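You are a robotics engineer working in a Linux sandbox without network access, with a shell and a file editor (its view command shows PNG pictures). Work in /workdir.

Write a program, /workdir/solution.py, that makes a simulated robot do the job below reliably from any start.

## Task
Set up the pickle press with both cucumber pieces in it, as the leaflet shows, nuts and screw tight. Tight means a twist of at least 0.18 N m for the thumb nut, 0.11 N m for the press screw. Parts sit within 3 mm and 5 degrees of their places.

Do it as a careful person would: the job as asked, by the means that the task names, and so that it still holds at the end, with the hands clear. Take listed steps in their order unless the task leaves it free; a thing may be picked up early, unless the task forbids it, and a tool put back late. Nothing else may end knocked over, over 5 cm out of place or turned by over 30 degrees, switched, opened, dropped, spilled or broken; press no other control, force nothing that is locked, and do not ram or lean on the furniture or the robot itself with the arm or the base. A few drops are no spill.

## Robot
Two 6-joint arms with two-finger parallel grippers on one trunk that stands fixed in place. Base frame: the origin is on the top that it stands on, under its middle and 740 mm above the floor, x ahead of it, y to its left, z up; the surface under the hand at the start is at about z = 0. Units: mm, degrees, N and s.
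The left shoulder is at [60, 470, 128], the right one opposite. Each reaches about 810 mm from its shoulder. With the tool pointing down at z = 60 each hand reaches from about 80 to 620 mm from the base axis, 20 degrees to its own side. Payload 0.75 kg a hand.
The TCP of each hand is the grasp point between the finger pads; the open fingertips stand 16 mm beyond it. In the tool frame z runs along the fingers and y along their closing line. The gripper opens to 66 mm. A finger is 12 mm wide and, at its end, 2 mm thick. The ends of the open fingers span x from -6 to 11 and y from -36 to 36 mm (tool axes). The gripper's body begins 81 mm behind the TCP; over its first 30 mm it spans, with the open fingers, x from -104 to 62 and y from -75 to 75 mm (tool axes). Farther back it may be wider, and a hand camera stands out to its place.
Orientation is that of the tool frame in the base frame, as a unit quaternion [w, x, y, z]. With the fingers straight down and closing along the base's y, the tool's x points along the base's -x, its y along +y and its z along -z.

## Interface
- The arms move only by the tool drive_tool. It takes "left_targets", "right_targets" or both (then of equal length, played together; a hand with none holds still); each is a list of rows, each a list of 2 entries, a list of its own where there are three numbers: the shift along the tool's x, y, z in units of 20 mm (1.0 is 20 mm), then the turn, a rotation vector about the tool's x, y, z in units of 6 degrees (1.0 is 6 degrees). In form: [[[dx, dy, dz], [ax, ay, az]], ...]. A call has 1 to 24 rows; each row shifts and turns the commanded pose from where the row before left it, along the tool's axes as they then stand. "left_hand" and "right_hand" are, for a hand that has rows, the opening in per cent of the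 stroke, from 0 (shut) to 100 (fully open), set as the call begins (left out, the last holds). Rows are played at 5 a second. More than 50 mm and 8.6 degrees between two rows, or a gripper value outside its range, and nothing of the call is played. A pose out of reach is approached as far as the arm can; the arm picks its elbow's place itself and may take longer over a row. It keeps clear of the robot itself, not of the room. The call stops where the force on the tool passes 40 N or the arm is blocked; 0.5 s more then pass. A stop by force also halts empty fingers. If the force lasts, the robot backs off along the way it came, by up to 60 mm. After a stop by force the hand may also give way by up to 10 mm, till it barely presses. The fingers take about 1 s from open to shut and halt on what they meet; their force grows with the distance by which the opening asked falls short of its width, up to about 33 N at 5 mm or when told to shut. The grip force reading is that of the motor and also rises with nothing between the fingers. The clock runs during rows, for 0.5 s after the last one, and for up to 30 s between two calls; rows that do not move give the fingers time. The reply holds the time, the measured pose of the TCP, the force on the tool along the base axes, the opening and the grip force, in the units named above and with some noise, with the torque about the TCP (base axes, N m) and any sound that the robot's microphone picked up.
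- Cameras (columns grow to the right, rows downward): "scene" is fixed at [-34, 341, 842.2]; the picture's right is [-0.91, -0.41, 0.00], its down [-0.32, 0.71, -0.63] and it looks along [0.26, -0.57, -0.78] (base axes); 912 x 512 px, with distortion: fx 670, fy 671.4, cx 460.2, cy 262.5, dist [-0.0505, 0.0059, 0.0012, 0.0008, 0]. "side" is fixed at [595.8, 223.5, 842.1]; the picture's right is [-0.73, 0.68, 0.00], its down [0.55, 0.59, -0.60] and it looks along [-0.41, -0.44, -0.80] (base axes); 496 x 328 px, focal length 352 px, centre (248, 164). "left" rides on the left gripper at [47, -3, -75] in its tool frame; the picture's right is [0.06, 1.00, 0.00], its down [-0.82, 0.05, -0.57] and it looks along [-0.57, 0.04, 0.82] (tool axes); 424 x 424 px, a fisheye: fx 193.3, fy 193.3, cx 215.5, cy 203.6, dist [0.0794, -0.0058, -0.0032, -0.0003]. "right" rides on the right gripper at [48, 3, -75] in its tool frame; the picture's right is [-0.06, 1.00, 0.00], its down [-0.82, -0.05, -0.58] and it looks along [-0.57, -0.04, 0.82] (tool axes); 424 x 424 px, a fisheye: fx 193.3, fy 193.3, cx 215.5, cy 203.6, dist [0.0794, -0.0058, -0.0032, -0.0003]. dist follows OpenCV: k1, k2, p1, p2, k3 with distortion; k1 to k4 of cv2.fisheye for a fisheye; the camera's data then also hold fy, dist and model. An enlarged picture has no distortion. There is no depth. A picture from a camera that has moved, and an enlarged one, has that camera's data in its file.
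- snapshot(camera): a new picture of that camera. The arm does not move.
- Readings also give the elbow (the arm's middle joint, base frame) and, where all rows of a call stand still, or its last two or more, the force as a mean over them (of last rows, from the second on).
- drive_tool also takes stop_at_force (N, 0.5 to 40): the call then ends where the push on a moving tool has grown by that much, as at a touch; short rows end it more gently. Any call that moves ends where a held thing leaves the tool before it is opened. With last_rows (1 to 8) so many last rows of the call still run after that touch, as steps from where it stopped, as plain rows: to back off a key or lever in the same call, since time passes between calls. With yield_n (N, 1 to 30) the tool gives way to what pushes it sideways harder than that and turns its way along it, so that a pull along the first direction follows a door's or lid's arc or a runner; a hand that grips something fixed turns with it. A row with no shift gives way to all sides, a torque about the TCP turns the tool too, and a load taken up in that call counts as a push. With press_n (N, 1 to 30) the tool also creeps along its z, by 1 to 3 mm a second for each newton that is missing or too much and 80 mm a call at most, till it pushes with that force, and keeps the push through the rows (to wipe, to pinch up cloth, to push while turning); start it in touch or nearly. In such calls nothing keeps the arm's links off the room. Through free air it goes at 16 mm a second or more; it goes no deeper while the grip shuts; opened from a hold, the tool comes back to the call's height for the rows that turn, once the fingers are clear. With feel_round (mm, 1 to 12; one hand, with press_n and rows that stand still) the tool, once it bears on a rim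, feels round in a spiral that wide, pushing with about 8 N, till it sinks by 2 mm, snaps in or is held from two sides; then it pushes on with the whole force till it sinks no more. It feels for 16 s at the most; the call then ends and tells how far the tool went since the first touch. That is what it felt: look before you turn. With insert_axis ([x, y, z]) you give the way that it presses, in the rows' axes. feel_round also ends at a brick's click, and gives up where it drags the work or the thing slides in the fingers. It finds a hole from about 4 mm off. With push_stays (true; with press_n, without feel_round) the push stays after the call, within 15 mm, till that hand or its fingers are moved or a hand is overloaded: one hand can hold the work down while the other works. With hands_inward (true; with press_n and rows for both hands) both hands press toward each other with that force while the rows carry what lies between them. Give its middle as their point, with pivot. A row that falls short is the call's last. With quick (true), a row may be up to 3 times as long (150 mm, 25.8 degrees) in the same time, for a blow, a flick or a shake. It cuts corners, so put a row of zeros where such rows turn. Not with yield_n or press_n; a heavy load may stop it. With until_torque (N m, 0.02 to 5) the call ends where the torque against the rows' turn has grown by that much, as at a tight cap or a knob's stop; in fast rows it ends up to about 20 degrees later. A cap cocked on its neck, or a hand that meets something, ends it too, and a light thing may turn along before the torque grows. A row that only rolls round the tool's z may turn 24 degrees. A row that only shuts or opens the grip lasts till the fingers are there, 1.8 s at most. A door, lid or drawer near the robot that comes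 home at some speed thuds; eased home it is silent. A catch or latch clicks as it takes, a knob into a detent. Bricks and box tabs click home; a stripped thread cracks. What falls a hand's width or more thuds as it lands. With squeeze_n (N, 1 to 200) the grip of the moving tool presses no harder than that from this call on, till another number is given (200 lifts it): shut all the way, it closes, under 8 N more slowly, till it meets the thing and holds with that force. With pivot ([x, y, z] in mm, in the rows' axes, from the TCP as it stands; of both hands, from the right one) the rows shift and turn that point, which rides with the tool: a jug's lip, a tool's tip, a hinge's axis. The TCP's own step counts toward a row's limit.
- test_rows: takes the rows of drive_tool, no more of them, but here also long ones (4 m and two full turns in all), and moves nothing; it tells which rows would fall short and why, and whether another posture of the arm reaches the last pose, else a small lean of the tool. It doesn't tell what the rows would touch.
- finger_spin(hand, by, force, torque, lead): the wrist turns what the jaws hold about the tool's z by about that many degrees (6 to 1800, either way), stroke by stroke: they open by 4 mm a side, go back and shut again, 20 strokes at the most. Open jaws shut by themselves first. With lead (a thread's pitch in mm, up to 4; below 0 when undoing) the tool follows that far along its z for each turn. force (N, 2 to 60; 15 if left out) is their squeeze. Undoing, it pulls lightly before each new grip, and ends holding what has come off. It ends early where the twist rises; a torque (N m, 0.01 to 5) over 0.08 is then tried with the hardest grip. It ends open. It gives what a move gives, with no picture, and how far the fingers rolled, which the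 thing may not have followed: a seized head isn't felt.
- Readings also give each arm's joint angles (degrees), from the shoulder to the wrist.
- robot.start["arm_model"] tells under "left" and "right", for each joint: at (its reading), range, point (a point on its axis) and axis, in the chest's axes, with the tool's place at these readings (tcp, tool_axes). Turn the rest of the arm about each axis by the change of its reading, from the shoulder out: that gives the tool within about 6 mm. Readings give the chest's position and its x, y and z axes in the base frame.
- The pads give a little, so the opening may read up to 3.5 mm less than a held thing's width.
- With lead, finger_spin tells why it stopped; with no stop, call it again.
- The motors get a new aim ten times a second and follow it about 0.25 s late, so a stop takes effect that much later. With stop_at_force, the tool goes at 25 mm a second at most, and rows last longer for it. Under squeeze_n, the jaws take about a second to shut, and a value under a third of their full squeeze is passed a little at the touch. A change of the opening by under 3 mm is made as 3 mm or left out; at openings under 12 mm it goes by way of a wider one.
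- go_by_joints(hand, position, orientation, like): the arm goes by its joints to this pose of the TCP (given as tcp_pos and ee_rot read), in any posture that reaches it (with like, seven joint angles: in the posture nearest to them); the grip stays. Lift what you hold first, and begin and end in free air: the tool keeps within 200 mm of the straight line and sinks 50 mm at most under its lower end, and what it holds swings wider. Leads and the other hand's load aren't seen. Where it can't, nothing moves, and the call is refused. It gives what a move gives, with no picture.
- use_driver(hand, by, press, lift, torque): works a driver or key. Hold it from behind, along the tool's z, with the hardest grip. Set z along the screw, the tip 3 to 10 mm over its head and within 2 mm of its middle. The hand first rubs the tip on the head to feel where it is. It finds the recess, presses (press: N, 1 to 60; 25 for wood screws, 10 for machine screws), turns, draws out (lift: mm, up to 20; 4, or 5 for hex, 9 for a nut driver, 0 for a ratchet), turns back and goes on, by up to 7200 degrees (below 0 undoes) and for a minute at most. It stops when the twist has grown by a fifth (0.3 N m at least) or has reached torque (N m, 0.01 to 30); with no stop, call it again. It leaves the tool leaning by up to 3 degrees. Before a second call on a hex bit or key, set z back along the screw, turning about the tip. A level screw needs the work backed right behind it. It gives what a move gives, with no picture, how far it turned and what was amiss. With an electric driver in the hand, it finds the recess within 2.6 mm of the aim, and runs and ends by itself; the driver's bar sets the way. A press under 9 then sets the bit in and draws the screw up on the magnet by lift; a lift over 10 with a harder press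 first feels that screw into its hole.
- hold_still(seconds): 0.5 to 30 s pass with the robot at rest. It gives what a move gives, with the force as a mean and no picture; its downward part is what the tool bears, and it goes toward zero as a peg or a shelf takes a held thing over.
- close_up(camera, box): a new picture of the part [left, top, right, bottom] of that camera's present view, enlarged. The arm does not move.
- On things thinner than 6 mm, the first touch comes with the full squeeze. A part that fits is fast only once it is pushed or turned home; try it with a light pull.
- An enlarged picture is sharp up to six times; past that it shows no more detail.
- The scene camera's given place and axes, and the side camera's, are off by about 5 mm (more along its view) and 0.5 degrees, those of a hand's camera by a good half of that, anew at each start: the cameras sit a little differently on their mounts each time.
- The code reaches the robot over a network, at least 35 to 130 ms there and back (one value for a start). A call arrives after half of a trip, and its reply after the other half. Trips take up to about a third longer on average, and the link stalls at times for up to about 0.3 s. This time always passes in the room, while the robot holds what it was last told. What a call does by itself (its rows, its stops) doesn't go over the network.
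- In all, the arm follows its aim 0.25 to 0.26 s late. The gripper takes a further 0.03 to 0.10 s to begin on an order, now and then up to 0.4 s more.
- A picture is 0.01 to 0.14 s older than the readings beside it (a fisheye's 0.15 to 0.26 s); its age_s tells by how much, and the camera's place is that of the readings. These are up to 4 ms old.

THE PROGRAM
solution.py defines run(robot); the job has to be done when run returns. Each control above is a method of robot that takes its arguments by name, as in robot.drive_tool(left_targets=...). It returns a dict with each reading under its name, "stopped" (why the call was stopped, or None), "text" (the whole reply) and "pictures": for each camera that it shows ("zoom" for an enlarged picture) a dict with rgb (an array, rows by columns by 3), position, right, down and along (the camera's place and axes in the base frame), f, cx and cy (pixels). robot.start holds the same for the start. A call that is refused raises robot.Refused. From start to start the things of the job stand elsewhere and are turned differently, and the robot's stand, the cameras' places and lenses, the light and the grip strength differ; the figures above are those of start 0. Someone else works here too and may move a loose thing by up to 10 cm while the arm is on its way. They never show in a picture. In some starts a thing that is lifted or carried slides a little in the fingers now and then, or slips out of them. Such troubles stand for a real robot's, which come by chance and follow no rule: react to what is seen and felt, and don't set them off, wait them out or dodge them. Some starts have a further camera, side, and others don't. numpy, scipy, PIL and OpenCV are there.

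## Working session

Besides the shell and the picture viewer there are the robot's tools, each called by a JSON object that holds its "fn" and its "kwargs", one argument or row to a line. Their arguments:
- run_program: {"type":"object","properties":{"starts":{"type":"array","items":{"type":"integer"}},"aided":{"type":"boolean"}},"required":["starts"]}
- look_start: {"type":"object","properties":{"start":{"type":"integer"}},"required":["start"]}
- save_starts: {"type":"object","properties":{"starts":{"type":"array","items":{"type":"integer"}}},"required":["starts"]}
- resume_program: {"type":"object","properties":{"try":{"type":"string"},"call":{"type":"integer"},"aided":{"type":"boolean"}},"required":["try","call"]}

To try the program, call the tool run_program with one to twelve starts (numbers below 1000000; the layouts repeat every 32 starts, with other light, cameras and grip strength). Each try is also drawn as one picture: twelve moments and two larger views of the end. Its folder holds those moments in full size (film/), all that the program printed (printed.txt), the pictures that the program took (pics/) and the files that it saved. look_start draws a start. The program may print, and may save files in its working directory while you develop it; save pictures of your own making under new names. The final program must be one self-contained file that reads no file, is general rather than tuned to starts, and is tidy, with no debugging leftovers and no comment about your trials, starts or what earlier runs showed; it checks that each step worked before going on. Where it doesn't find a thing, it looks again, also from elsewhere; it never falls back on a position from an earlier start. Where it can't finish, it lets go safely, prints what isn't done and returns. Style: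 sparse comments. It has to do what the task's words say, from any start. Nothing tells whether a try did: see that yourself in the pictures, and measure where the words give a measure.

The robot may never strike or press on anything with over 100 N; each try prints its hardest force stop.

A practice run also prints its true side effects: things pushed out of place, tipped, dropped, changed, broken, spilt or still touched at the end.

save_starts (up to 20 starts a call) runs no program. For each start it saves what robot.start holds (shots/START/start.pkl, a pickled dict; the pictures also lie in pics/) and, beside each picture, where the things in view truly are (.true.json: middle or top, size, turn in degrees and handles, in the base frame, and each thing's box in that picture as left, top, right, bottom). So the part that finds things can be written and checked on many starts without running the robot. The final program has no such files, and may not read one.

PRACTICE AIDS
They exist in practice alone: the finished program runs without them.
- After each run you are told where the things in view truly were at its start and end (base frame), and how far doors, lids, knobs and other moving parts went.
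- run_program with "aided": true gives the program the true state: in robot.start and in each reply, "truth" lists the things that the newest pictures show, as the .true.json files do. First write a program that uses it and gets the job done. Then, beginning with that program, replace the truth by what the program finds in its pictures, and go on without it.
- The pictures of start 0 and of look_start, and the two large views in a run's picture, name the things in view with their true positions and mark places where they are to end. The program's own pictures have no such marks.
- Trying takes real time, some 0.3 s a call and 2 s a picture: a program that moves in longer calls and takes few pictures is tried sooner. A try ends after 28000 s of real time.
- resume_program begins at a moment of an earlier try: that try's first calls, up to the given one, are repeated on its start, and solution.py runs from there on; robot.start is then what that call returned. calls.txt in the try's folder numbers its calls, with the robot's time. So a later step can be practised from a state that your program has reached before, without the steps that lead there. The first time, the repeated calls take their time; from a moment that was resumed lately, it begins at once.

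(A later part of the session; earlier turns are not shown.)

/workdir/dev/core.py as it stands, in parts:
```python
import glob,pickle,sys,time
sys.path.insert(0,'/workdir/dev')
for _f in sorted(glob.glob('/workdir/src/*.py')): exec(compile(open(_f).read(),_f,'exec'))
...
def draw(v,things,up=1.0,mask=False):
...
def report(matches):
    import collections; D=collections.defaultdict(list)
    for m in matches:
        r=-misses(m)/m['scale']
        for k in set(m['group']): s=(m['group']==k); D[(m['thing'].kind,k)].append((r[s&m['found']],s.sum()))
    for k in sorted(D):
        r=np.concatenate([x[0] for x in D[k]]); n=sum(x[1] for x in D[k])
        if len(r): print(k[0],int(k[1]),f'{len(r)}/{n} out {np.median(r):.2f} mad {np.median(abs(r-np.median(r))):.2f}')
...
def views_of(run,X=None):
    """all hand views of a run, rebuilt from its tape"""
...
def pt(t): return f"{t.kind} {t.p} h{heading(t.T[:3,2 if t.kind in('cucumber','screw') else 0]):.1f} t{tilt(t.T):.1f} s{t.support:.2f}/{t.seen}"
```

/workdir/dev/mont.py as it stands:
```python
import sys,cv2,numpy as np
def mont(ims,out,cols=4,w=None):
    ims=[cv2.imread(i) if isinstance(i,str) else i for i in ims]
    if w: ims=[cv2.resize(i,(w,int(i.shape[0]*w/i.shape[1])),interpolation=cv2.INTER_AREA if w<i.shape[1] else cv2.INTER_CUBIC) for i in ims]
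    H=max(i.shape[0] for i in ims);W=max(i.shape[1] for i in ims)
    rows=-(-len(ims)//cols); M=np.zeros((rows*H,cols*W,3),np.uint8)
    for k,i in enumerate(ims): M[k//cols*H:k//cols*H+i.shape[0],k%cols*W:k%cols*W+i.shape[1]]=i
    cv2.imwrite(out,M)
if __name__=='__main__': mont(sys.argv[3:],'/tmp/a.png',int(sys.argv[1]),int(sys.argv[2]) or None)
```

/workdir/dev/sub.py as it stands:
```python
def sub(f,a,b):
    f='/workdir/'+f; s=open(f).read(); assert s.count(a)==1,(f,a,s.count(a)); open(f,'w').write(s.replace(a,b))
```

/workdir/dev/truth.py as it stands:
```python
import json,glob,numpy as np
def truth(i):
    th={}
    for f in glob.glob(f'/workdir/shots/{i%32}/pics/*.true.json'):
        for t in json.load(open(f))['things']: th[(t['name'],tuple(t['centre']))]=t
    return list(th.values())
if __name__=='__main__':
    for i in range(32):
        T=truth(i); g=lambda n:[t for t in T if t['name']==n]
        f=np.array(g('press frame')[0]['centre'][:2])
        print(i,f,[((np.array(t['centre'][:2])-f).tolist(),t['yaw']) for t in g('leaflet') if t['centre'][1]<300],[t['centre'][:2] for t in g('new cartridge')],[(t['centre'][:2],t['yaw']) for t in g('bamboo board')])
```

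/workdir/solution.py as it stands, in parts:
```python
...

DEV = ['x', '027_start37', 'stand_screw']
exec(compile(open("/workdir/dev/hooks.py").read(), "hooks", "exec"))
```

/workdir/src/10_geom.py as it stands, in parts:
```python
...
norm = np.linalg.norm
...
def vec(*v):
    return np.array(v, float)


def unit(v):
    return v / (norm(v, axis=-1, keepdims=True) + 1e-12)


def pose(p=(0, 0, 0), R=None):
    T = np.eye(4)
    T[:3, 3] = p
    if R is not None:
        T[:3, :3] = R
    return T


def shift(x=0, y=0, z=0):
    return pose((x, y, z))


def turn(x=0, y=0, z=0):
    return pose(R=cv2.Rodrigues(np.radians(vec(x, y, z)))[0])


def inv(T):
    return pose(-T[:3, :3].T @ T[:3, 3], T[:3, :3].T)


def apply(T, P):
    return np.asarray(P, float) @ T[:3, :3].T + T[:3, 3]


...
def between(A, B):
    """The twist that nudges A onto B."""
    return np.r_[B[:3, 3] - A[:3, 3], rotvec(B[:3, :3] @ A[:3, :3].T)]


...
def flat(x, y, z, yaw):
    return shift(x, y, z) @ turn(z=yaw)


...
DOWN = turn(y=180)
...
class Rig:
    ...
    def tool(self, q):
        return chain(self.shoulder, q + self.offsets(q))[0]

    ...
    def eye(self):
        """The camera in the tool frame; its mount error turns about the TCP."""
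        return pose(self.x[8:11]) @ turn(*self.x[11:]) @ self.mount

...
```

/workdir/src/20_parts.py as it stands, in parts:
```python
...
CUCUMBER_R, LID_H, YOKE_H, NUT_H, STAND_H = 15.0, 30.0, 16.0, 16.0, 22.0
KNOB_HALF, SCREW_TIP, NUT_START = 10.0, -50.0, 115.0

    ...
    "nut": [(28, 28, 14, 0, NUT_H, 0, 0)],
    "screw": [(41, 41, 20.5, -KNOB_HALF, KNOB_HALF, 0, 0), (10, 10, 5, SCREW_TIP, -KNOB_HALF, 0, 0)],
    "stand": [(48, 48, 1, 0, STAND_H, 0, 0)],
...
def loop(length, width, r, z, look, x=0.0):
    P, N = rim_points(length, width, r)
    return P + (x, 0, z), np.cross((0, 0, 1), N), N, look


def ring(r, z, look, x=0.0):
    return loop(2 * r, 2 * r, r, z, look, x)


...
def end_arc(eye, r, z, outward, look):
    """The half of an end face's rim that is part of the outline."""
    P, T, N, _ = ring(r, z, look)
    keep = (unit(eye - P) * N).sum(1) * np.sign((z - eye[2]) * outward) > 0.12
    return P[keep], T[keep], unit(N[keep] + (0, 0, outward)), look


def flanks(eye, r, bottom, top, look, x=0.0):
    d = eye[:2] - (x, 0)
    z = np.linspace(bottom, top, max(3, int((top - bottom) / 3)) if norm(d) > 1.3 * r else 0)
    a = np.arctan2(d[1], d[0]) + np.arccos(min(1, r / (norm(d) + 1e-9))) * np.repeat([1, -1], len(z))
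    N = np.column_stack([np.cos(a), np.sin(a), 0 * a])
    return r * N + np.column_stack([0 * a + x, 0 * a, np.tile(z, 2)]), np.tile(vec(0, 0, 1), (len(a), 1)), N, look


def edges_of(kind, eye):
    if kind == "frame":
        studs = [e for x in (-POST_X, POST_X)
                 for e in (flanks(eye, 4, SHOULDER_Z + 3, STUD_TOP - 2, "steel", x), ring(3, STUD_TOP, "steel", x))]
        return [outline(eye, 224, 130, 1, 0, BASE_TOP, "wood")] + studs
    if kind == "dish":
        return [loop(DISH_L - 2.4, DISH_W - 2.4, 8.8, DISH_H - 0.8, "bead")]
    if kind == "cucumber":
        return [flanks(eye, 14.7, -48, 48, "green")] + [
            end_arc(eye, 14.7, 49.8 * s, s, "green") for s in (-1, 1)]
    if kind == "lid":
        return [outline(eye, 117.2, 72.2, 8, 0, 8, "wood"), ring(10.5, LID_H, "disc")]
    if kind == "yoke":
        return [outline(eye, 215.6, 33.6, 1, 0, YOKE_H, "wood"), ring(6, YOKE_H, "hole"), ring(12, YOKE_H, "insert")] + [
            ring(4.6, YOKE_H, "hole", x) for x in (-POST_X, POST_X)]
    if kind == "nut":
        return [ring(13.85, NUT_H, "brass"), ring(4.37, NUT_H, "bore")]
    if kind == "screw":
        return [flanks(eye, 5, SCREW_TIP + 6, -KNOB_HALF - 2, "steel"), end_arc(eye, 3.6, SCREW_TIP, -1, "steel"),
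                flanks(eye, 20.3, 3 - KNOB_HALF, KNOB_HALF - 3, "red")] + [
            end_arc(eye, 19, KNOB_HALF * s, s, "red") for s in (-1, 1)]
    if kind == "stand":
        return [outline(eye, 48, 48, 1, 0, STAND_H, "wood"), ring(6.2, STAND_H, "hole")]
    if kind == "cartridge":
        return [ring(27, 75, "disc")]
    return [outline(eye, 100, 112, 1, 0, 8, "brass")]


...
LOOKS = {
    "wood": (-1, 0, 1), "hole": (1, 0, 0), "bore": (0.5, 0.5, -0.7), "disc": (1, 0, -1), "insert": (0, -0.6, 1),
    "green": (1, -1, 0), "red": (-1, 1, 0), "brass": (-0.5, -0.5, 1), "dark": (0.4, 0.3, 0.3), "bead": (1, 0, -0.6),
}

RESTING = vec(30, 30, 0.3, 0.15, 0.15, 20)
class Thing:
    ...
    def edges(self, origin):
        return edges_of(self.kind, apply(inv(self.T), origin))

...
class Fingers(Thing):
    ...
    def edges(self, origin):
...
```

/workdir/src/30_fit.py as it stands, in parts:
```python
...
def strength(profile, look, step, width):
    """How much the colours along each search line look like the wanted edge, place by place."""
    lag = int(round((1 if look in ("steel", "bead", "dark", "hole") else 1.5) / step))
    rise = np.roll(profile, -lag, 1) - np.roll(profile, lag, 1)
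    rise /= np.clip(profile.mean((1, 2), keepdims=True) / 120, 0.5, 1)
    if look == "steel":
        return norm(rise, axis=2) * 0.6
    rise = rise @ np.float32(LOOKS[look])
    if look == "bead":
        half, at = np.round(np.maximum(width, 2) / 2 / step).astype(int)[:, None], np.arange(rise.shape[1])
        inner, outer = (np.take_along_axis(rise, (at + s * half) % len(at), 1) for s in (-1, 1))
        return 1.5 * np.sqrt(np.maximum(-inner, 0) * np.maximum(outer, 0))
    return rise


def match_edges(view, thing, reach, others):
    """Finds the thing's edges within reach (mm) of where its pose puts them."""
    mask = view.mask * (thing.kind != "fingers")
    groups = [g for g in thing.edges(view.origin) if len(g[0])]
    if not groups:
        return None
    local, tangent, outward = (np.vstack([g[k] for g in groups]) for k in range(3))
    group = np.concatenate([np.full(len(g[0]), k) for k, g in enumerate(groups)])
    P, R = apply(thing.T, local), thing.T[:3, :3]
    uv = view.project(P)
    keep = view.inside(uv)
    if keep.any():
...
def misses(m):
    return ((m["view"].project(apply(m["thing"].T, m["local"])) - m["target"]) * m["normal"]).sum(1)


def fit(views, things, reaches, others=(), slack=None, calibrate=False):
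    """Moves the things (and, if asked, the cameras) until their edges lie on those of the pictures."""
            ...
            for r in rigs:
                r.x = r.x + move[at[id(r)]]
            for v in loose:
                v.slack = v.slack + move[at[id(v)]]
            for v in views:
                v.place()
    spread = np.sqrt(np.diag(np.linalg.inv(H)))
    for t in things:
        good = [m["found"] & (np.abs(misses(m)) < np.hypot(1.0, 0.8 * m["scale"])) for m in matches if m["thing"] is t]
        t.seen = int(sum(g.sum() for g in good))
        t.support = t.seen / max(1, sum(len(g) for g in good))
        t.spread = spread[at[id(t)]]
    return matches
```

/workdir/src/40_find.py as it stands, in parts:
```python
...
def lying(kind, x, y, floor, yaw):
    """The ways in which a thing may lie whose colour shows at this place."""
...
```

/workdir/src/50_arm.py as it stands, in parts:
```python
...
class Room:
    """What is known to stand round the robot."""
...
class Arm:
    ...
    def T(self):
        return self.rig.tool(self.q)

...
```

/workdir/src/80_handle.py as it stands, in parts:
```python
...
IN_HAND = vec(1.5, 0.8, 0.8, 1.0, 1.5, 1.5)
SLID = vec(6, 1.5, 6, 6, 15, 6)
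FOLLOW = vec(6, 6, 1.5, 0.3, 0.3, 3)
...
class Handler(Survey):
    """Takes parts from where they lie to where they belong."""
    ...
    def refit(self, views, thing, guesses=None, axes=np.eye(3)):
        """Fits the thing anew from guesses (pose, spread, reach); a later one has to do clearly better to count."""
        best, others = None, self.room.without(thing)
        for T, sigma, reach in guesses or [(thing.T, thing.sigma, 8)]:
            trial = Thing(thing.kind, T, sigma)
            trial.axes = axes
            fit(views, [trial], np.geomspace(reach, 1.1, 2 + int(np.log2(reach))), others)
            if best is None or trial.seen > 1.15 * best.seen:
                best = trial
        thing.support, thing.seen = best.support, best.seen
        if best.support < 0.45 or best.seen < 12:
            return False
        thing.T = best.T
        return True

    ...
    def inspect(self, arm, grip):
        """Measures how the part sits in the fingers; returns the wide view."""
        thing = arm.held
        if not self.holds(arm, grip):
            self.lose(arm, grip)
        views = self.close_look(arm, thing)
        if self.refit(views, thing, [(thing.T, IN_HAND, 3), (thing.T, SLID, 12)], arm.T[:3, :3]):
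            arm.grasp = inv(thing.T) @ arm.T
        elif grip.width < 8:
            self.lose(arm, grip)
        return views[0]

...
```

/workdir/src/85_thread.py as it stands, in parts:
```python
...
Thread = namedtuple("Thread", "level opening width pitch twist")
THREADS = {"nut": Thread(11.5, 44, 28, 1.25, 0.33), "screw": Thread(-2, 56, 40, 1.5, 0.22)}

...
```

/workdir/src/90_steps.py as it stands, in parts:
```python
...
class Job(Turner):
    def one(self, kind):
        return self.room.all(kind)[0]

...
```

View /tmp/a.png

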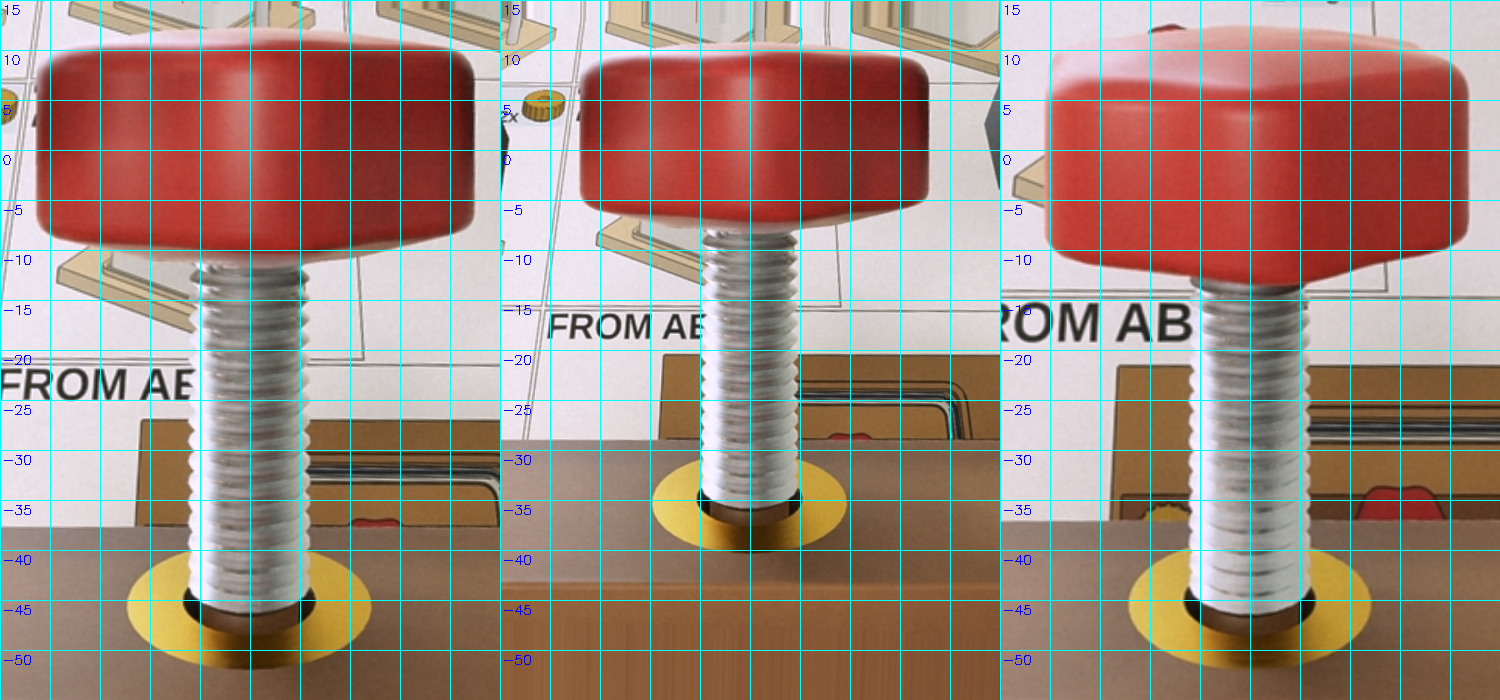

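```bash
cd /workdir && python3 - <<'E'
import sys; sys.path.insert(0,'dev')
from sub import sub
f='src/20_parts.py'
sub(f,"KNOB_HALF, SCREW_TIP, NUT_START = 10.0, -50.0, 115.0","KNOB_HALF, SCREW_TIP, NUT_START, SCREW_START = 9.0, -51.0, 115.0, 154.0")
sub(f,"[(41, 41, 20.5, -KNOB_HALF, KNOB_HALF, 0, 0), (10, 10, 5, SCREW_TIP, -KNOB_HALF, 0, 0)]","[(42, 42, 21, -KNOB_HALF, KNOB_HALF, 0, 0), (12, 12, 6, SCREW_TIP, -KNOB_HALF, 0, 0)]")
sub(f,'''        return [flanks(eye, 5, SCREW_TIP + 6, -KNOB_HALF - 2, "steel"), end_arc(eye, 3.6, SCREW_TIP, -1, "steel"),
                flanks(eye, 20.3, 3 - KNOB_HALF, KNOB_HALF - 3, "red")] + [
            end_arc(eye, 19, KNOB_HALF * s, s, "red") for s in (-1, 1)]''','''        return [flanks(eye, 5.7, SCREW_TIP + 9, -KNOB_HALF - 2, "steel"), end_arc(eye, 4.2, SCREW_TIP, -1, "steel"),
                flanks(eye, 21.2, -5, 5, "red")] + [end_arc(eye, 20, 8.2 * s, s, "red") for s in (-1, 1)]''')
sub(f,'ring(6, YOKE_H, "hole")','ring(6.5, YOKE_H, "hole")')
sub('src/85_thread.py','"screw": Thread(-2, 56, 40, 1.5, 0.22)','"screw": Thread(0, 60, 42, 1.75, 0.22)')
E
cat > /tmp/t3.py <<'E'
import sys; sys.path.insert(0,'/workdir/dev')
from core import *
H=Handler.__new__(Handler); H.room=Room(); ims=[]
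for run,L in (('025_start37',((405,15,-7),(419,9,-7))),('027_start37',((408,3,-7),(411,9,-7))),('029_start37',((417,1,-7),(420,2,-7),(425,0,-7)))):
    arms,V=views_of(run); D={v.n:v for v in V}
    for a,tt,dz in L:
        G=turn(y=90) @ turn(z=180) @ DOWN @ turn(y=28) @ shift(-3, 0, dz)
        vs=[D[a],D[a+1]]; out=[]
        for d in (pose(),shift(2,0,3)@turn(y=-10),shift(-2,0,-3)@turn(y=10)):
            s=Thing('screw',vs[0].tool@d@inv(G)); H.refit(vs,s,[(s.T,IN_HAND,3),(s.T,SLID,12)],vs[0].tool[:3,:3])
            out.append(f'{np.degrees(-s.T[0,2]):.1f} {apply(s.T,(0,0,SCREW_TIP)).round(1)} {s.support:.2f}')
        print(run,a,'true',tt,'|',' | '.join(out),between(inv(G),inv(vs[0].tool)@s.T).round(1)); ims.append(draw(vs[1],[s]))
report(fit(vs,[s],(1.5,)))
mont(ims[:6],'/tmp/a.png',3,480)
E
python3 /tmp/t3.py
```

```text
025_start37 405 true 15 | 17.0 [ 416.5 -120.6  123.5] 0.69 | 13.4 [ 416.6 -120.4  121.2] 0.84 | -13.5 [ 391.3 -120.   117.6] 0.62 [ 1.7  0.2  6.4 -2.4 12.9  1. ]
025_start37 419 true 9 | -4.8 [ 398.7 -120.1  104.1] 0.57 | 4.7 [ 401.  -120.1  108.5] 0.75 | -33.4 [ 395.2 -119.7  110.4] 0.59 [-11.3  -1.2  30.9  -0.4  28.2   2.8]
027_start37 408 true 3 | 2.1 [ 399.7 -122.4  129.2] 0.97 | 7.9 [ 408.9 -123.   130.5] 0.89 | -11.1 [ 400.5 -122.2  127.4] 0.86 [-2.5  0.  12.6 -0.5 10.5  0.5]
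027_start37 411 true 9 | 8.0 [ 392.9 -114.4  117.1] 0.92 | 13.6 [ 401.8 -115.   119.2] 0.80 | -5.2 [ 386.6 -114.3  115.2] 0.80 [ 0.3  0.5  6.  -0.3 10.2  0.4]
029_start37 417 true 1 | -0.1 [ 393.9 -113.8  114.4] 0.96 | 5.1 [ 402.5 -114.5  115. ] 0.84 | -10.9 [ 383.1 -114.1  113.1] 0.81 [ 3.3  0.6  0.5 -1.   7.4 -0.2]
029_start37 420 true 2 | -0.6 [ 395.6 -114.3  105. ] 0.96 | 4.9 [ 404.9 -114.7  105.6] 0.86 | -15.0 [ 397.7 -114.9  102.8] 0.74 [-3.7 -0.2 15.   0.  11.3 -0.1]
029_start37 425 true 0 | -1.0 [ 395.8 -115.7  102.5] 0.93 | 5.0 [ 405.1 -116.3  103.4] 0.83 | -19.5 [ 405.8 -116.6  101.3] 0.70 [-9.6 -1.2 24.9 -0.5 16.2  1.6]
screw 0 35/40 out -0.03 mad 0.32
screw 1 16/16 out -0.10 mad 0.21
screw 2 1/7 out -0.20 mad 0.00
screw 3 20/24 out 0.46 mad 0.46
screw 4 14/24 out 0.25 mad 0.58
```

View /tmp/a.png

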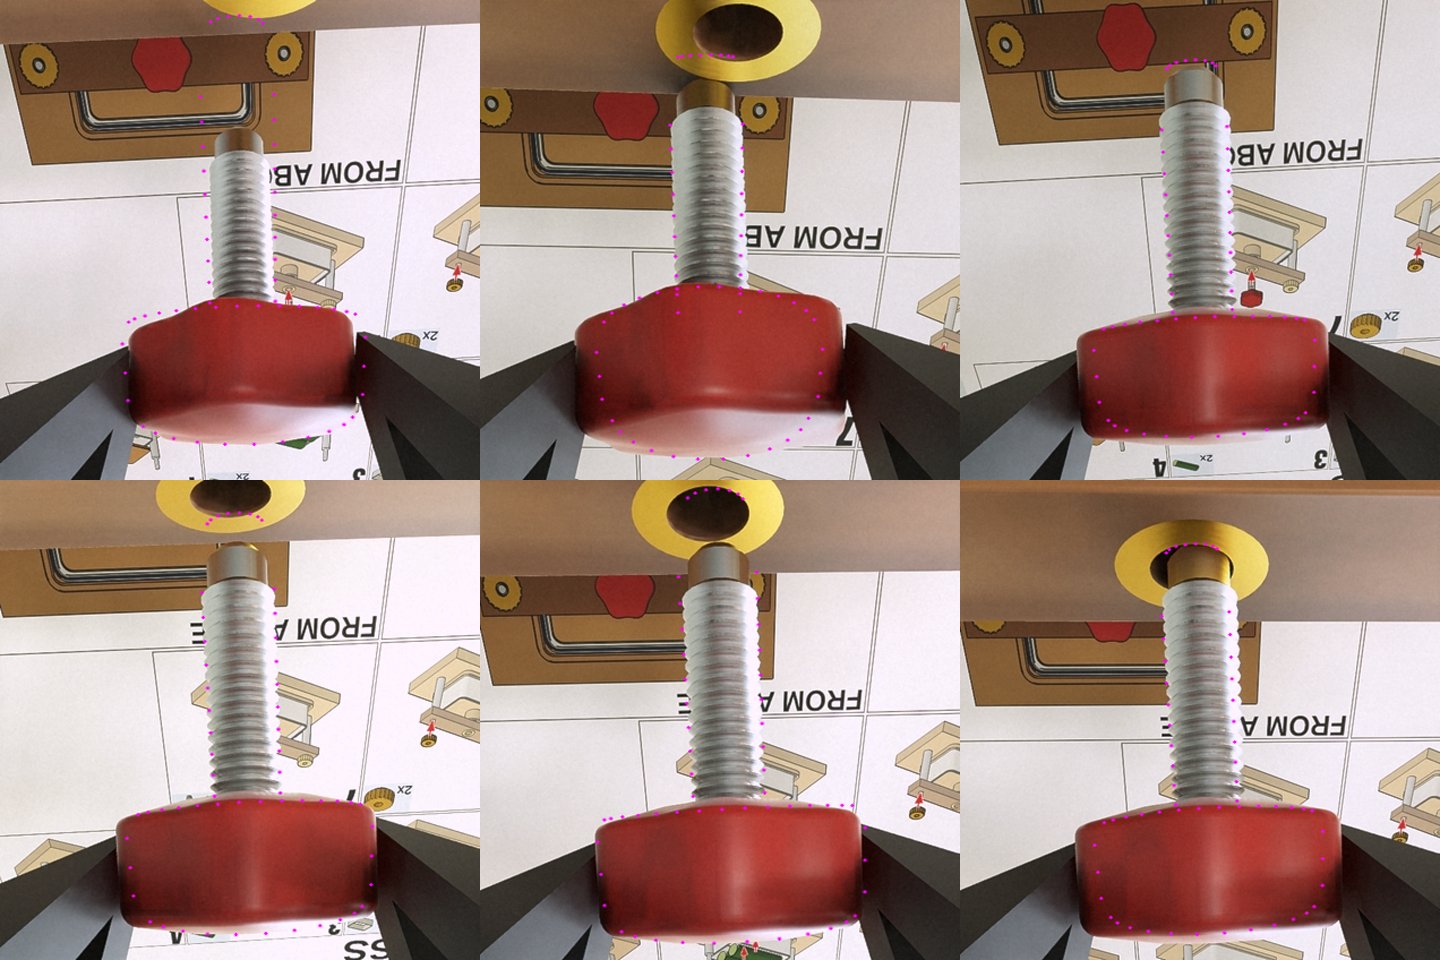

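```bash
cd /workdir && cat > /tmp/t3.py <<'E'
import sys; sys.path.insert(0,'/workdir/dev')
from core import *
import core
old=core.edges_of
def new(kind,eye):
    if kind!='screw': return old(kind,eye)
    return [flanks(eye, 5.7, SCREW_TIP + 9, -KNOB_HALF - 2, "steel"), end_arc(eye, 4.2, SCREW_TIP, -1, "steel"),
            flanks(eye, 4.7, SCREW_TIP + 1.5, SCREW_TIP+5.5, "steel"), end_arc(eye, 5.6, SCREW_TIP+7, -1, "steel"),
            flanks(eye, 21.2, -5, 5, "red")] + [end_arc(eye, 20.3, 8.3 * s, s, "red") for s in (-1, 1)]
core.edges_of=new
ims=[]
for run,L in (('025_start37',((405,15,-7),(419,9,-7))),('027_start37',((408,3,-7),(411,9,-7))),('029_start37',((417,1,-7),(420,2,-7)))):
    arms,V=views_of(run); D={v.n:v for v in V}
    for a,tt,dz in L:
        G=turn(y=90) @ turn(z=180) @ DOWN @ turn(y=28) @ shift(-3, 0, dz)
        vs=[D[a],D[a+1]]; out=[]; S=[]
        for th in range(-24,13,4):
            s=Thing('screw',vs[0].tool@inv(G)@turn(y=th),vec(2.5,.8,2.5,1,2,1.5)); s.axes=vs[0].tool[:3,:3]; fit(vs,[s],(6,3,1.8,1.1)); S.append(s)
            out.append(f'{np.degrees(-s.T[0,2]):.0f}/{apply(s.T,(0,0,SCREW_TIP))[0]:.0f}/{s.seen}')
        s=max(S,key=lambda s:s.seen)
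        print(run,a,'true',tt,'|',' '.join(out),'|',f'{np.degrees(-s.T[0,2]):.0f} {s.support:.2f}',between(inv(G),inv(vs[0].tool)@s.T).round(1)); ims.append(draw(vs[1],[s]))
mont(ims[:6],'/tmp/a.png',3,480)
E
python3 /tmp/t3.py
```

```text
025_start37 405 true 15 | -24/378/57 -23/380/54 -20/383/58 -13/395/81 -11/395/80 -9/395/75 8/406/69 8/406/76 9/406/72 13/416/92 | 13 0.78 [ -2.3   0.5   5.8  -0.2 -13.6   0.6]
025_start37 419 true 9 | -30/373/54 -24/383/69 -22/385/76 -20/385/66 -18/385/61 -15/387/59 -5/393/69 -2/394/64 4/401/88 5/403/88 | 4 0.75 [ -1.5   0.6   4.   -0.1 -11.3   0.2]
027_start37 408 true 3 | -23/378/51 -18/390/80 -13/396/101 -12/397/103 -10/399/110 -9/400/113 1/399/111 2/399/112 3/399/112 6/406/98 | -9 0.84 [-1.5  0.3 10.3 -0.1  8.3  0.5]
027_start37 411 true 9 | -17/374/73 -8/385/82 -6/386/85 -5/387/89 -5/389/90 -5/390/102 7/392/107 8/392/107 9/392/103 13/402/100 | 7 0.92 [ 1.1  0.5  0.5 -0.1 -2.   0.4]
029_start37 417 true 1 | -23/371/69 -20/375/78 -15/381/88 -15/390/105 -14/391/104 -12/393/108 -1/393/107 -1/393/110 0/393/108 5/403/104 | -1 0.96 [ 1.3  0.6 -0.3 -0.  -2.8  0.1]
029_start37 420 true 2 | -24/380/85 -22/382/89 -19/385/95 -15/389/97 -14/390/92 -11/393/98 -2/395/103 -1/394/108 -0/394/106 3/402/96 | -1 0.94 [ 1.4  0.5 -0.6 -0.  -3.1  0.2]
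```

View /tmp/a.png

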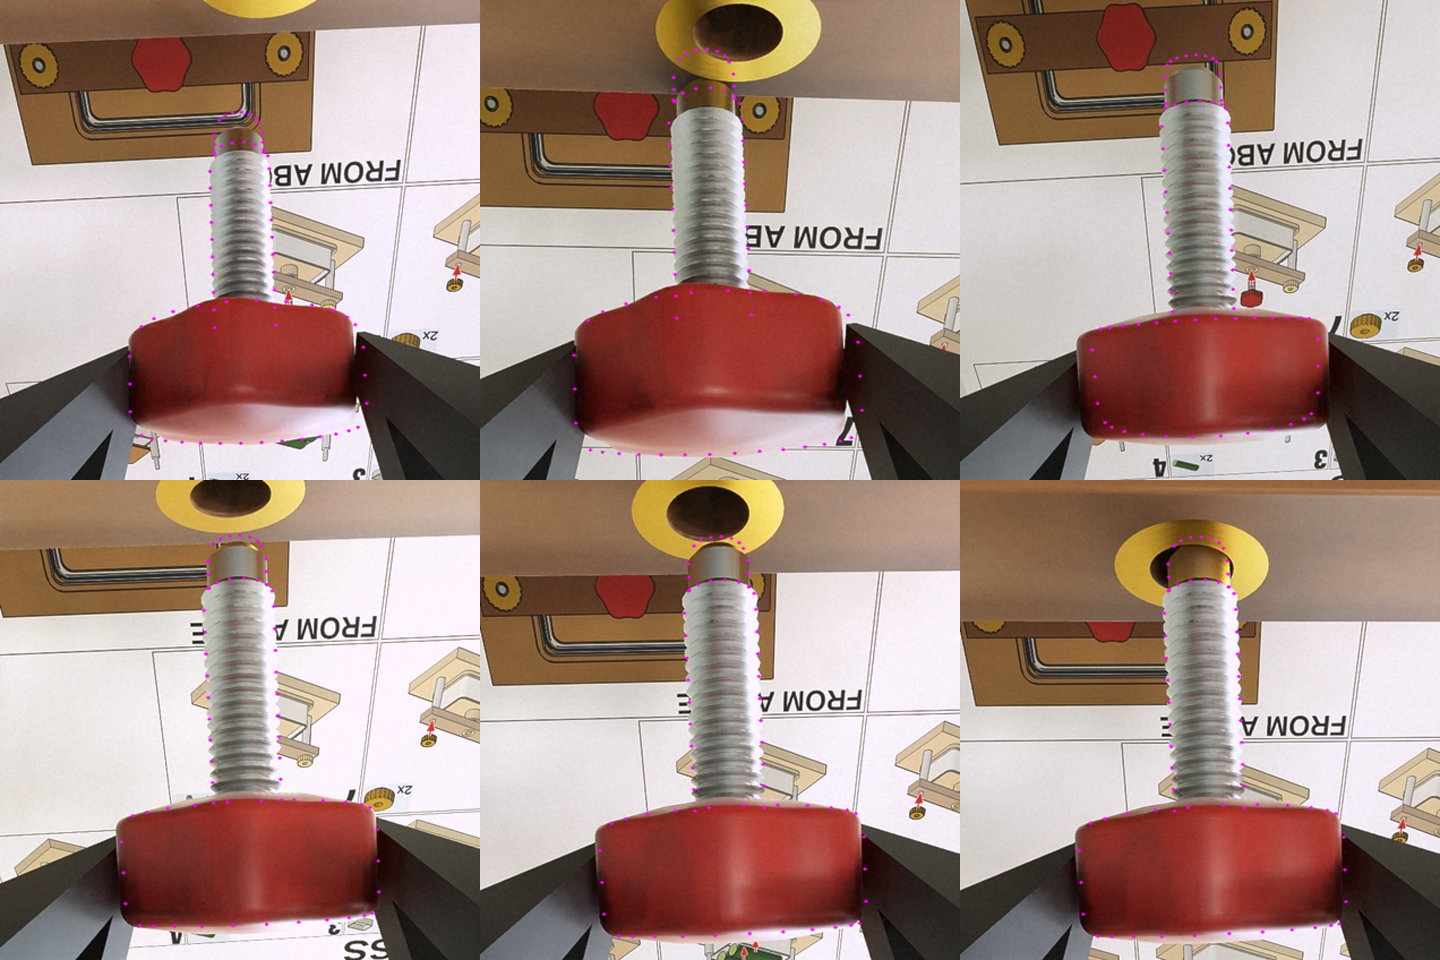

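```bash
cd /workdir && cat > /tmp/t3.py <<'E'
import sys; sys.path.insert(0,'/workdir/dev')
from core import *
import core
old=core.edges_of; LOOKS['band']=(0,1,0)
def near(eye,r,z,s,look):
    P,T,N,_=loop(2*r,2*r,r,z,look); k=(unit((eye-P)*(1,1,0))*N).sum(1)>0.12
    return P[k],T[k],unit(0*N[k]+(0,0,s)),look
MODE=[0]
def new(kind,eye):
    if kind!='screw': return old(kind,eye)
    e=[flanks(eye, 5.7, -34, -KNOB_HALF - 3, "steel"),flanks(eye, 21.2, -5, 5, "red")] + [near(eye, 20.2, 7.8 * s, s, "band") for s in (-1, 1)]
    return e+[end_arc(eye, 3.8, SCREW_TIP+.5, -1, "steel")]*MODE[0]
core.edges_of=new
ims=[]
for run,L in (('025_start37',((405,15,-7),(419,9,-7))),('027_start37',((408,3,-7),(411,9,-7))),('029_start37',((417,1,-7),(420,2,-7)))):
    arms,V=views_of(run); D={v.n:v for v in V}
    for a,tt,dz in L:
        G=turn(y=90) @ turn(z=180) @ DOWN @ turn(y=28) @ shift(-3, 0, dz)
        vs=[D[a],D[a+1]]; out=[]; S=[]
        for th in (-10,10,20,0):
            MODE[0]=0
            s=Thing('screw',vs[0].tool@inv(G)@turn(y=th),vec(4,.8,4,1,15,1.5)); s.axes=vs[0].tool[:3,:3]; M=fit(vs,[s],(8,4,2,1.5,1.1)); S.append(s)
            out.append(f'{np.degrees(-s.T[0,2]):.0f}/{apply(s.T,(0,0,SCREW_TIP))[0]:.0f}/{s.seen}')
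        MODE[0]=1
        print(run,a,'true',tt,'|',' '.join(out),'|',f'{s.support:.2f}',s.spread.round(1),between(inv(G),inv(vs[0].tool)@s.T).round(1)); ims.append(draw(vs[1],[s]))
report(M)
mont(ims[:6],'/tmp/a.png',3,480)
E
python3 /tmp/t3.py
```

```text
025_start37 405 true 15 | -4/387/26 3/394/29 19/417/51 -2/390/31 | 0.48 [1.8 0.3 2.1 0.7 7.  1.1] [ 5.7  0.1 -4.9  0.   1.2 -0. ]
025_start37 419 true 9 | -39/365/23 11/405/53 12/405/51 10/404/52 | 0.88 [1.9 0.2 1.1 0.4 2.6 1.2] [ -1.3   0.7   1.8   0.  -17.4  -0. ]
027_start37 408 true 3 | 4/398/56 5/398/55 5/398/56 5/396/55 | 0.93 [0.8 0.2 0.6 0.5 2.  1.1] [ 3.2 -1.1 -5.2  0.4 -5.2 -1.2]
027_start37 411 true 9 | 8/389/56 10/390/53 10/390/54 10/391/55 | 0.92 [0.9 0.2 0.6 0.5 2.2 1.1] [ 2.2  0.6 -3.4 -0.  -5.3 -0. ]
029_start37 417 true 1 | 1/390/57 2/391/53 2/391/49 2/391/56 | 0.93 [0.8 0.2 0.6 0.4 1.9 1.1] [ 2.7  0.6 -4.  -0.  -5.2  0.1]
029_start37 420 true 2 | 1/392/56 2/393/54 2/393/54 1/392/51 | 0.86 [0.8 0.2 0.6 0.4 2.  1.1] [ 2.8  0.7 -4.   0.  -5.  -0. ]
screw 0 24/28 out -0.09 mad 0.28
screw 2 15/15 out 0.09 mad 0.12
screw 3 16/16 out 0.02 mad 0.08
```

View /tmp/a.png

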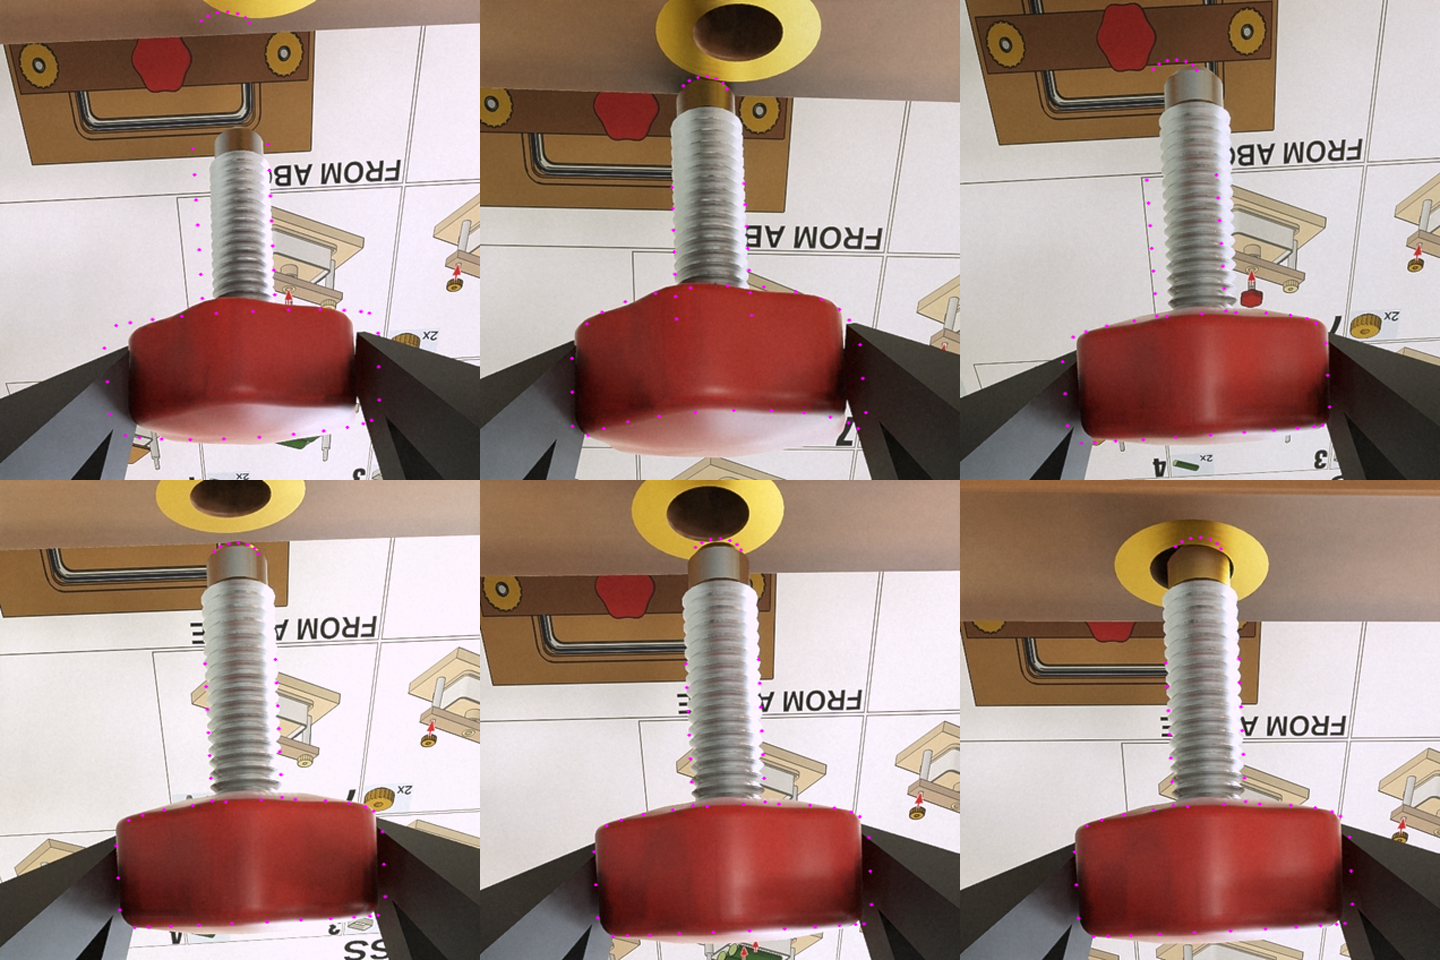

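```bash
cd /workdir && python3 - <<'E'
import sys; sys.path.insert(0,'dev')
from sub import sub
f='src/20_parts.py'
sub(f,'''        return [flanks(eye, 5.7, SCREW_TIP + 9, -KNOB_HALF - 2, "steel"), end_arc(eye, 4.2, SCREW_TIP, -1, "steel"),
                flanks(eye, 21.2, -5, 5, "red")] + [end_arc(eye, 20, 8.2 * s, s, "red") for s in (-1, 1)]''','''        return [flanks(eye, 5.7, SCREW_TIP + 9, -12, "steel"), end_arc(eye, 3.8, SCREW_TIP + 0.5, -1, "steel"),
                flanks(eye, 21.2, -5, 5, "red"), knob_rim(eye, -1), knob_rim(eye, 1)]''')
sub(f,'''def flanks(eye,''','''def knob_rim(eye, outward):
    """Seen at a grazing angle the knob's end face is pale, so the near rim shows instead of the far one."""
    if abs(eye[2] - 8 * outward) > 0.45 * norm(eye[:2]):
        return end_arc(eye, 20.6, 7.6 * outward, outward, "red")
    P, T, N, look = ring(20.2, 8.05 * outward, "band")
    near = (unit(eye - P) * N).sum(1) > 0.12
    return P[near], T[near], 0 * N[near] + (0, 0, outward), look


def flanks(eye,''')
sub(f,'''"dark": (0.4, 0.3, 0.3), "bead": (1, 0, -0.6),
''','''"dark": (0.4, 0.3, 0.3), "bead": (1, 0, -0.6),
    "band": (0, 1, 0),
''')
f='src/30_fit.py'
sub(f,'''        good = [m["found"] & (np.abs(misses(m)) < np.hypot(1.0, 0.8 * m["scale"])) for m in matches if m["thing"] is t]''','''        rough = 1.4 if t.kind == "screw" and abs(t.T[2, 2]) > 0.99 and t.sigma[4] < 1 else 0.8
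        good = [m["found"] & (np.abs(misses(m)) < np.hypot(1.0, rough * m["scale"])) for m in matches if m["thing"] is t]''')
f='src/80_handle.py'
sub(f,'''                best = trial
''','''                best = trial
            if best.support > 0.85 and best.seen > 25:
                break
''')
sub(f,'''        if self.refit(views, thing, [(thing.T, IN_HAND, 3), (thing.T, SLID, 12)], arm.T[:3, :3]):''','''        pivoted = [(arm.T @ shift(z=4) @ turn(y=by) @ shift(z=-4) @ inv(arm.grasp), SLID, 10) for by in (0, -12, 12, -24, 24)]
        if self.refit(views, thing, [(thing.T, IN_HAND, 3)] + pivoted, arm.T[:3, :3]):''')
sub(f,"SLID = vec(6, 1.5, 6, 6, 15, 6)","SLID = vec(6, 1.0, 6, 4, 12, 4)")
E
cat > /tmp/t3.py <<'E'
import sys; sys.path.insert(0,'/workdir/dev')
from core import *
H=Handler.__new__(Handler); H.room=Room(); ims=[]
for run,L in (('025_start37',((405,15,-7),(419,9,-7))),('027_start37',((408,3,-7),(411,9,-7))),('029_start37',((417,1,-7),(420,2,-7),(425,0,-7)))):
    arms,V=views_of(run); D={v.n:v for v in V}
    for a,tt,dz in L:
        G=turn(y=90) @ turn(z=180) @ DOWN @ turn(y=28) @ shift(-3, 0, dz)
        vs=[D[a],D[a+1]]; out=[]
        for d in (shift(2,0,3)@turn(y=-10),shift(-2,0,-3)@turn(y=10),turn(y=5),pose()):
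            A=vs[0].tool; g=G@inv(d); s=Thing('screw',A@inv(g))
            H.refit(vs,s,[(s.T,IN_HAND,3)]+[(A @ shift(z=4) @ turn(y=by) @ shift(z=-4) @ inv(g), SLID, 10) for by in (0, -12, 12, -24, 24)],A[:3,:3])
            out.append(f'{np.degrees(-s.T[0,2]):.1f} {apply(s.T,(0,0,SCREW_TIP)).round(1)} {s.support:.2f}')
        print(run,a,'true',tt,'|',' | '.join(out),between(inv(G),inv(vs[0].tool)@s.T).round(1)); ims.append(draw(vs[1],[s]))
report(fit(vs,[s],(1.5,)))
for a in (438,442,445):
    for vs in ([D[a]],[D[a],D[a+1]]):
        s=Thing('screw',flat(397,-113,156,0),vec(3,3,3,.3,.3,.1)); M=fit(vs,[s],(5,3,2,1.1)); print(a,pt(s))
    report(M)
arms,V=views_of('025_start37'); D={v.n:v for v in V}
s=lying('screw',205,-348,0,123)[0]; M=fit([D[397],D[398]],[s],(8,4,2,1.1)); print(pt(s)); report(M)
E
python3 /tmp/t3.py
```

```text
025_start37 405 true 15 | 8.8 [ 409.  -120.8  118.9] 0.77 | 13.0 [ 406.8 -119.5  124.9] 0.65 | 13.6 [ 415.6 -120.5  121.4] 0.86 | 13.5 [ 415.6 -120.5  121.4] 0.87 [ -1.8   0.6   4.9  -0.3 -14.3   0.3]
025_start37 419 true 9 | 5.1 [ 401.5 -120.2  108. ] 0.90 | -2.3 [ 399.6 -120.6  105.3] 0.72 | -2.4 [ 400.1 -120.5  105.1] 0.70 | -2.4 [ 399.6 -120.6  105.2] 0.71 [-1.5  0.8  9.5  0.1 -5.  -0.3]
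027_start37 408 true 3 | 10.7 [ 403.7 -122.4  132.6] 0.97 | 3.3 [ 398.2 -122.2  129.5] 0.95 | -0.3 [ 398.3 -122.1  128.9] 0.87 | 1.5 [ 398.8 -122.1  129. ] 0.97 [ 1.4  0.5  0.  -0.1 -2.2  0.3]
027_start37 411 true 9 | 16.0 [ 396.3 -114.2  120.7] 0.95 | 4.0 [ 387.1 -114.5  115.2] 0.89 | 3.6 [ 387.3 -114.5  115.2] 0.88 | 7.3 [ 391.9 -114.3  116.8] 0.94 [ 1.3  0.7  0.1 -0.  -2.4  0. ]
029_start37 417 true 1 | 1.1 [ 392.2 -113.8  114.8] 0.95 | -9.1 [ 383.2 -114.   112.3] 0.86 | -9.1 [ 383.2 -114.   112.4] 0.80 | -0.7 [ 392.8 -113.8  114.3] 0.94 [ 1.3  0.6 -0.1 -0.  -2.8  0.1]
029_start37 420 true 2 | 1.0 [ 394.2 -114.   105.5] 0.97 | 1.1 [ 394.1 -114.   105.5] 0.97 | 1.0 [ 394.2 -114.   105.5] 0.97 | -1.2 [ 394.7 -114.2  104.9] 0.98 [ 1.1  0.8 -0.   0.1 -2.8 -0.4]
029_start37 425 true 0 | 8.0 [ 399.7 -115.1  105.8] 0.97 | 8.4 [ 399.4 -115.1  106. ] 0.97 | 8.4 [ 399.5 -115.1  105.9] 0.97 | -1.5 [ 394.8 -115.2  102.2] 0.99 [ 1.2  0.3 -0.2 -0.4 -2.2  1.7]
screw 0 39/40 out 0.13 mad 0.17
screw 1 12/12 out -0.25 mad 0.25
screw 3 17/17 out 0.29 mad 0.17
screw 4 17/17 out 0.13 mad 0.24
438 screw [ 395.2  -114.87  154.1 ] h89.4 t0.0 s0.87/47
438 screw [ 405.51 -114.82  152.69] h-175.2 t0.2 s0.68/73
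screw 0 30/36 out 0.32 mad 0.30
screw 1 12/12 out -0.31 mad 0.14
screw 2 7/12 out -0.19 mad 0.40
screw 3 1/24 out 1.16 mad 0.00
screw 4 23/24 out -0.15 mad 0.30
442 screw [ 395.43 -115.41  154.21] h9.7 t0.0 s0.71/20
442 screw [ 397.52 -115.06  150.75] h-174.3 t0.0 s0.68/38
screw 2 11/12 out -0.22 mad 0.11
screw 3 8/14 out 0.32 mad 0.38
screw 4 19/30 out -0.13 mad 0.35
445 screw [ 395.32 -115.18  154.56] h-105.6 t0.0 s0.67/12
445 screw [ 395.4  -115.26  154.86] h-113.5 t0.0 s0.81/29
screw 1 30/36 out -0.20 mad 0.50
screw [ 206.56 -348.26   20.71] h-57.4 t90.8 s0.93/100
screw 0 34/36 out 0.13 mad 0.20
screw 1 12/12 out 0.01 mad 0.07
screw 2 12/12 out -0.12 mad 0.04
screw 3 23/24 out 0.35 mad 0.33
screw 4 22/24 out 0.15 mad 0.20
```

```bash
cd /workdir && python3 - <<'E'
import sys; sys.path.insert(0,'dev')
from sub import sub
sub('src/20_parts.py','end_arc(eye, 3.8, SCREW_TIP + 0.5, -1, "steel")','end_arc(eye, 3.8, SCREW_TIP + 0.5, -1, "tip")')
f='src/30_fit.py'
sub(f,'''    groups = [g for g in thing.edges(view.origin) if len(g[0])]''','''    groups = [g for g in thing.edges(view.origin) if len(g[0]) and (g[3] != "tip" or reach < 1.5)]''')
sub(f,'''look in ("steel", "bead", "dark", "hole")''','''look in ("steel", "tip", "bead", "dark", "hole")''')
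sub(f,'''    if look == "steel":''','''    if look in ("steel", "tip"):''')
E
sed -i 's/\[(s.T,IN_HAND,3)\]+//; s/SLID, 10) for/vec(3,.8,3,1,12,1.5), 6) for/' /tmp/t3.py; python3 /tmp/t3.py | grep -v "^screw [0-9]"
```

```text
025_start37 405 true 15 | 16.6 [ 416.7 -120.5  123.1] 0.97 | 17.6 [ 414.8 -120.5  124.3] 0.87 | 19.3 [ 417.5 -120.5  124.7] 0.85 | 19.4 [ 417.5 -120.6  124.8] 0.85 [ -1.8   0.6   1.   -0.1 -20.5   0.2]
025_start37 419 true 9 | 9.8 [ 405.3 -119.9  109.9] 0.97 | 13.1 [ 405.5 -119.8  112.1] 0.82 | 10.1 [ 405.  -119.9  110.2] 0.96 | 10.1 [ 405.1 -119.9  110.1] 0.95 [ -1.6   0.6   2.5  -0.1 -17.5   0.2]
027_start37 408 true 3 | 3.0 [ 398.6 -122.1  129.4] 0.94 | 3.8 [ 398.6 -122.1  129.7] 0.95 | 3.3 [ 398.5 -122.1  129.5] 0.95 | 3.3 [ 398.5 -122.1  129.5] 0.97 [ 1.9  0.6 -1.8 -0.  -4.   0.2]
027_start37 411 true 9 | 8.5 [ 391.5 -114.4  117. ] 0.91 | 9.2 [ 391.4 -114.3  117.2] 0.93 | 8.5 [ 391.3 -114.3  117. ] 0.92 | 8.8 [ 391.4 -114.3  117.1] 0.91 [ 1.8  0.5 -1.7 -0.1 -3.9  0.2]
029_start37 417 true 1 | 0.0 [ 391.8 -113.8  114.5] 0.97 | 1.0 [ 391.7 -113.8  114.8] 0.93 | 0.5 [ 391.7 -113.8  114.6] 0.94 | 0.5 [ 391.8 -113.8  114.6] 0.94 [ 2.   0.5 -2.  -0.1 -4.   0.2]
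029_start37 420 true 2 | 0.5 [ 394.  -114.   105.3] 0.98 | 1.1 [ 394.1 -114.   105.5] 0.98 | 0.7 [ 393.9 -114.   105.4] 0.97 | 0.7 [ 393.9 -114.   105.4] 0.97 [ 2.   0.5 -2.4 -0.  -4.6  0.1]
029_start37 425 true 0 | -0.1 [ 394.2 -115.3  102.7] 0.99 | 0.7 [ 394.1 -115.3  103. ] 0.96 | 0.2 [ 394.  -115.3  102.8] 0.99 | 0.2 [ 394.1 -115.3  102.8] 0.99 [ 1.9  0.5 -2.4 -0.4 -3.9  1.3]
438 screw [ 394.41 -114.83  154.19] h62.0 t0.1 s0.91/49
438 screw [ 393.66 -114.87  154.32] h78.2 t0.1 s0.92/99
442 screw [ 395.43 -115.41  154.21] h9.7 t0.0 s0.71/20
442 screw [ 397.52 -115.06  150.75] h-174.3 t0.0 s0.68/38
445 screw [ 395.32 -115.18  154.56] h-105.6 t0.0 s0.67/12
445 screw [ 395.4  -115.26  154.86] h-113.5 t0.0 s0.81/29
screw [ 206.1  -347.51   21.04] h-57.4 t93.8 s0.81/91
```

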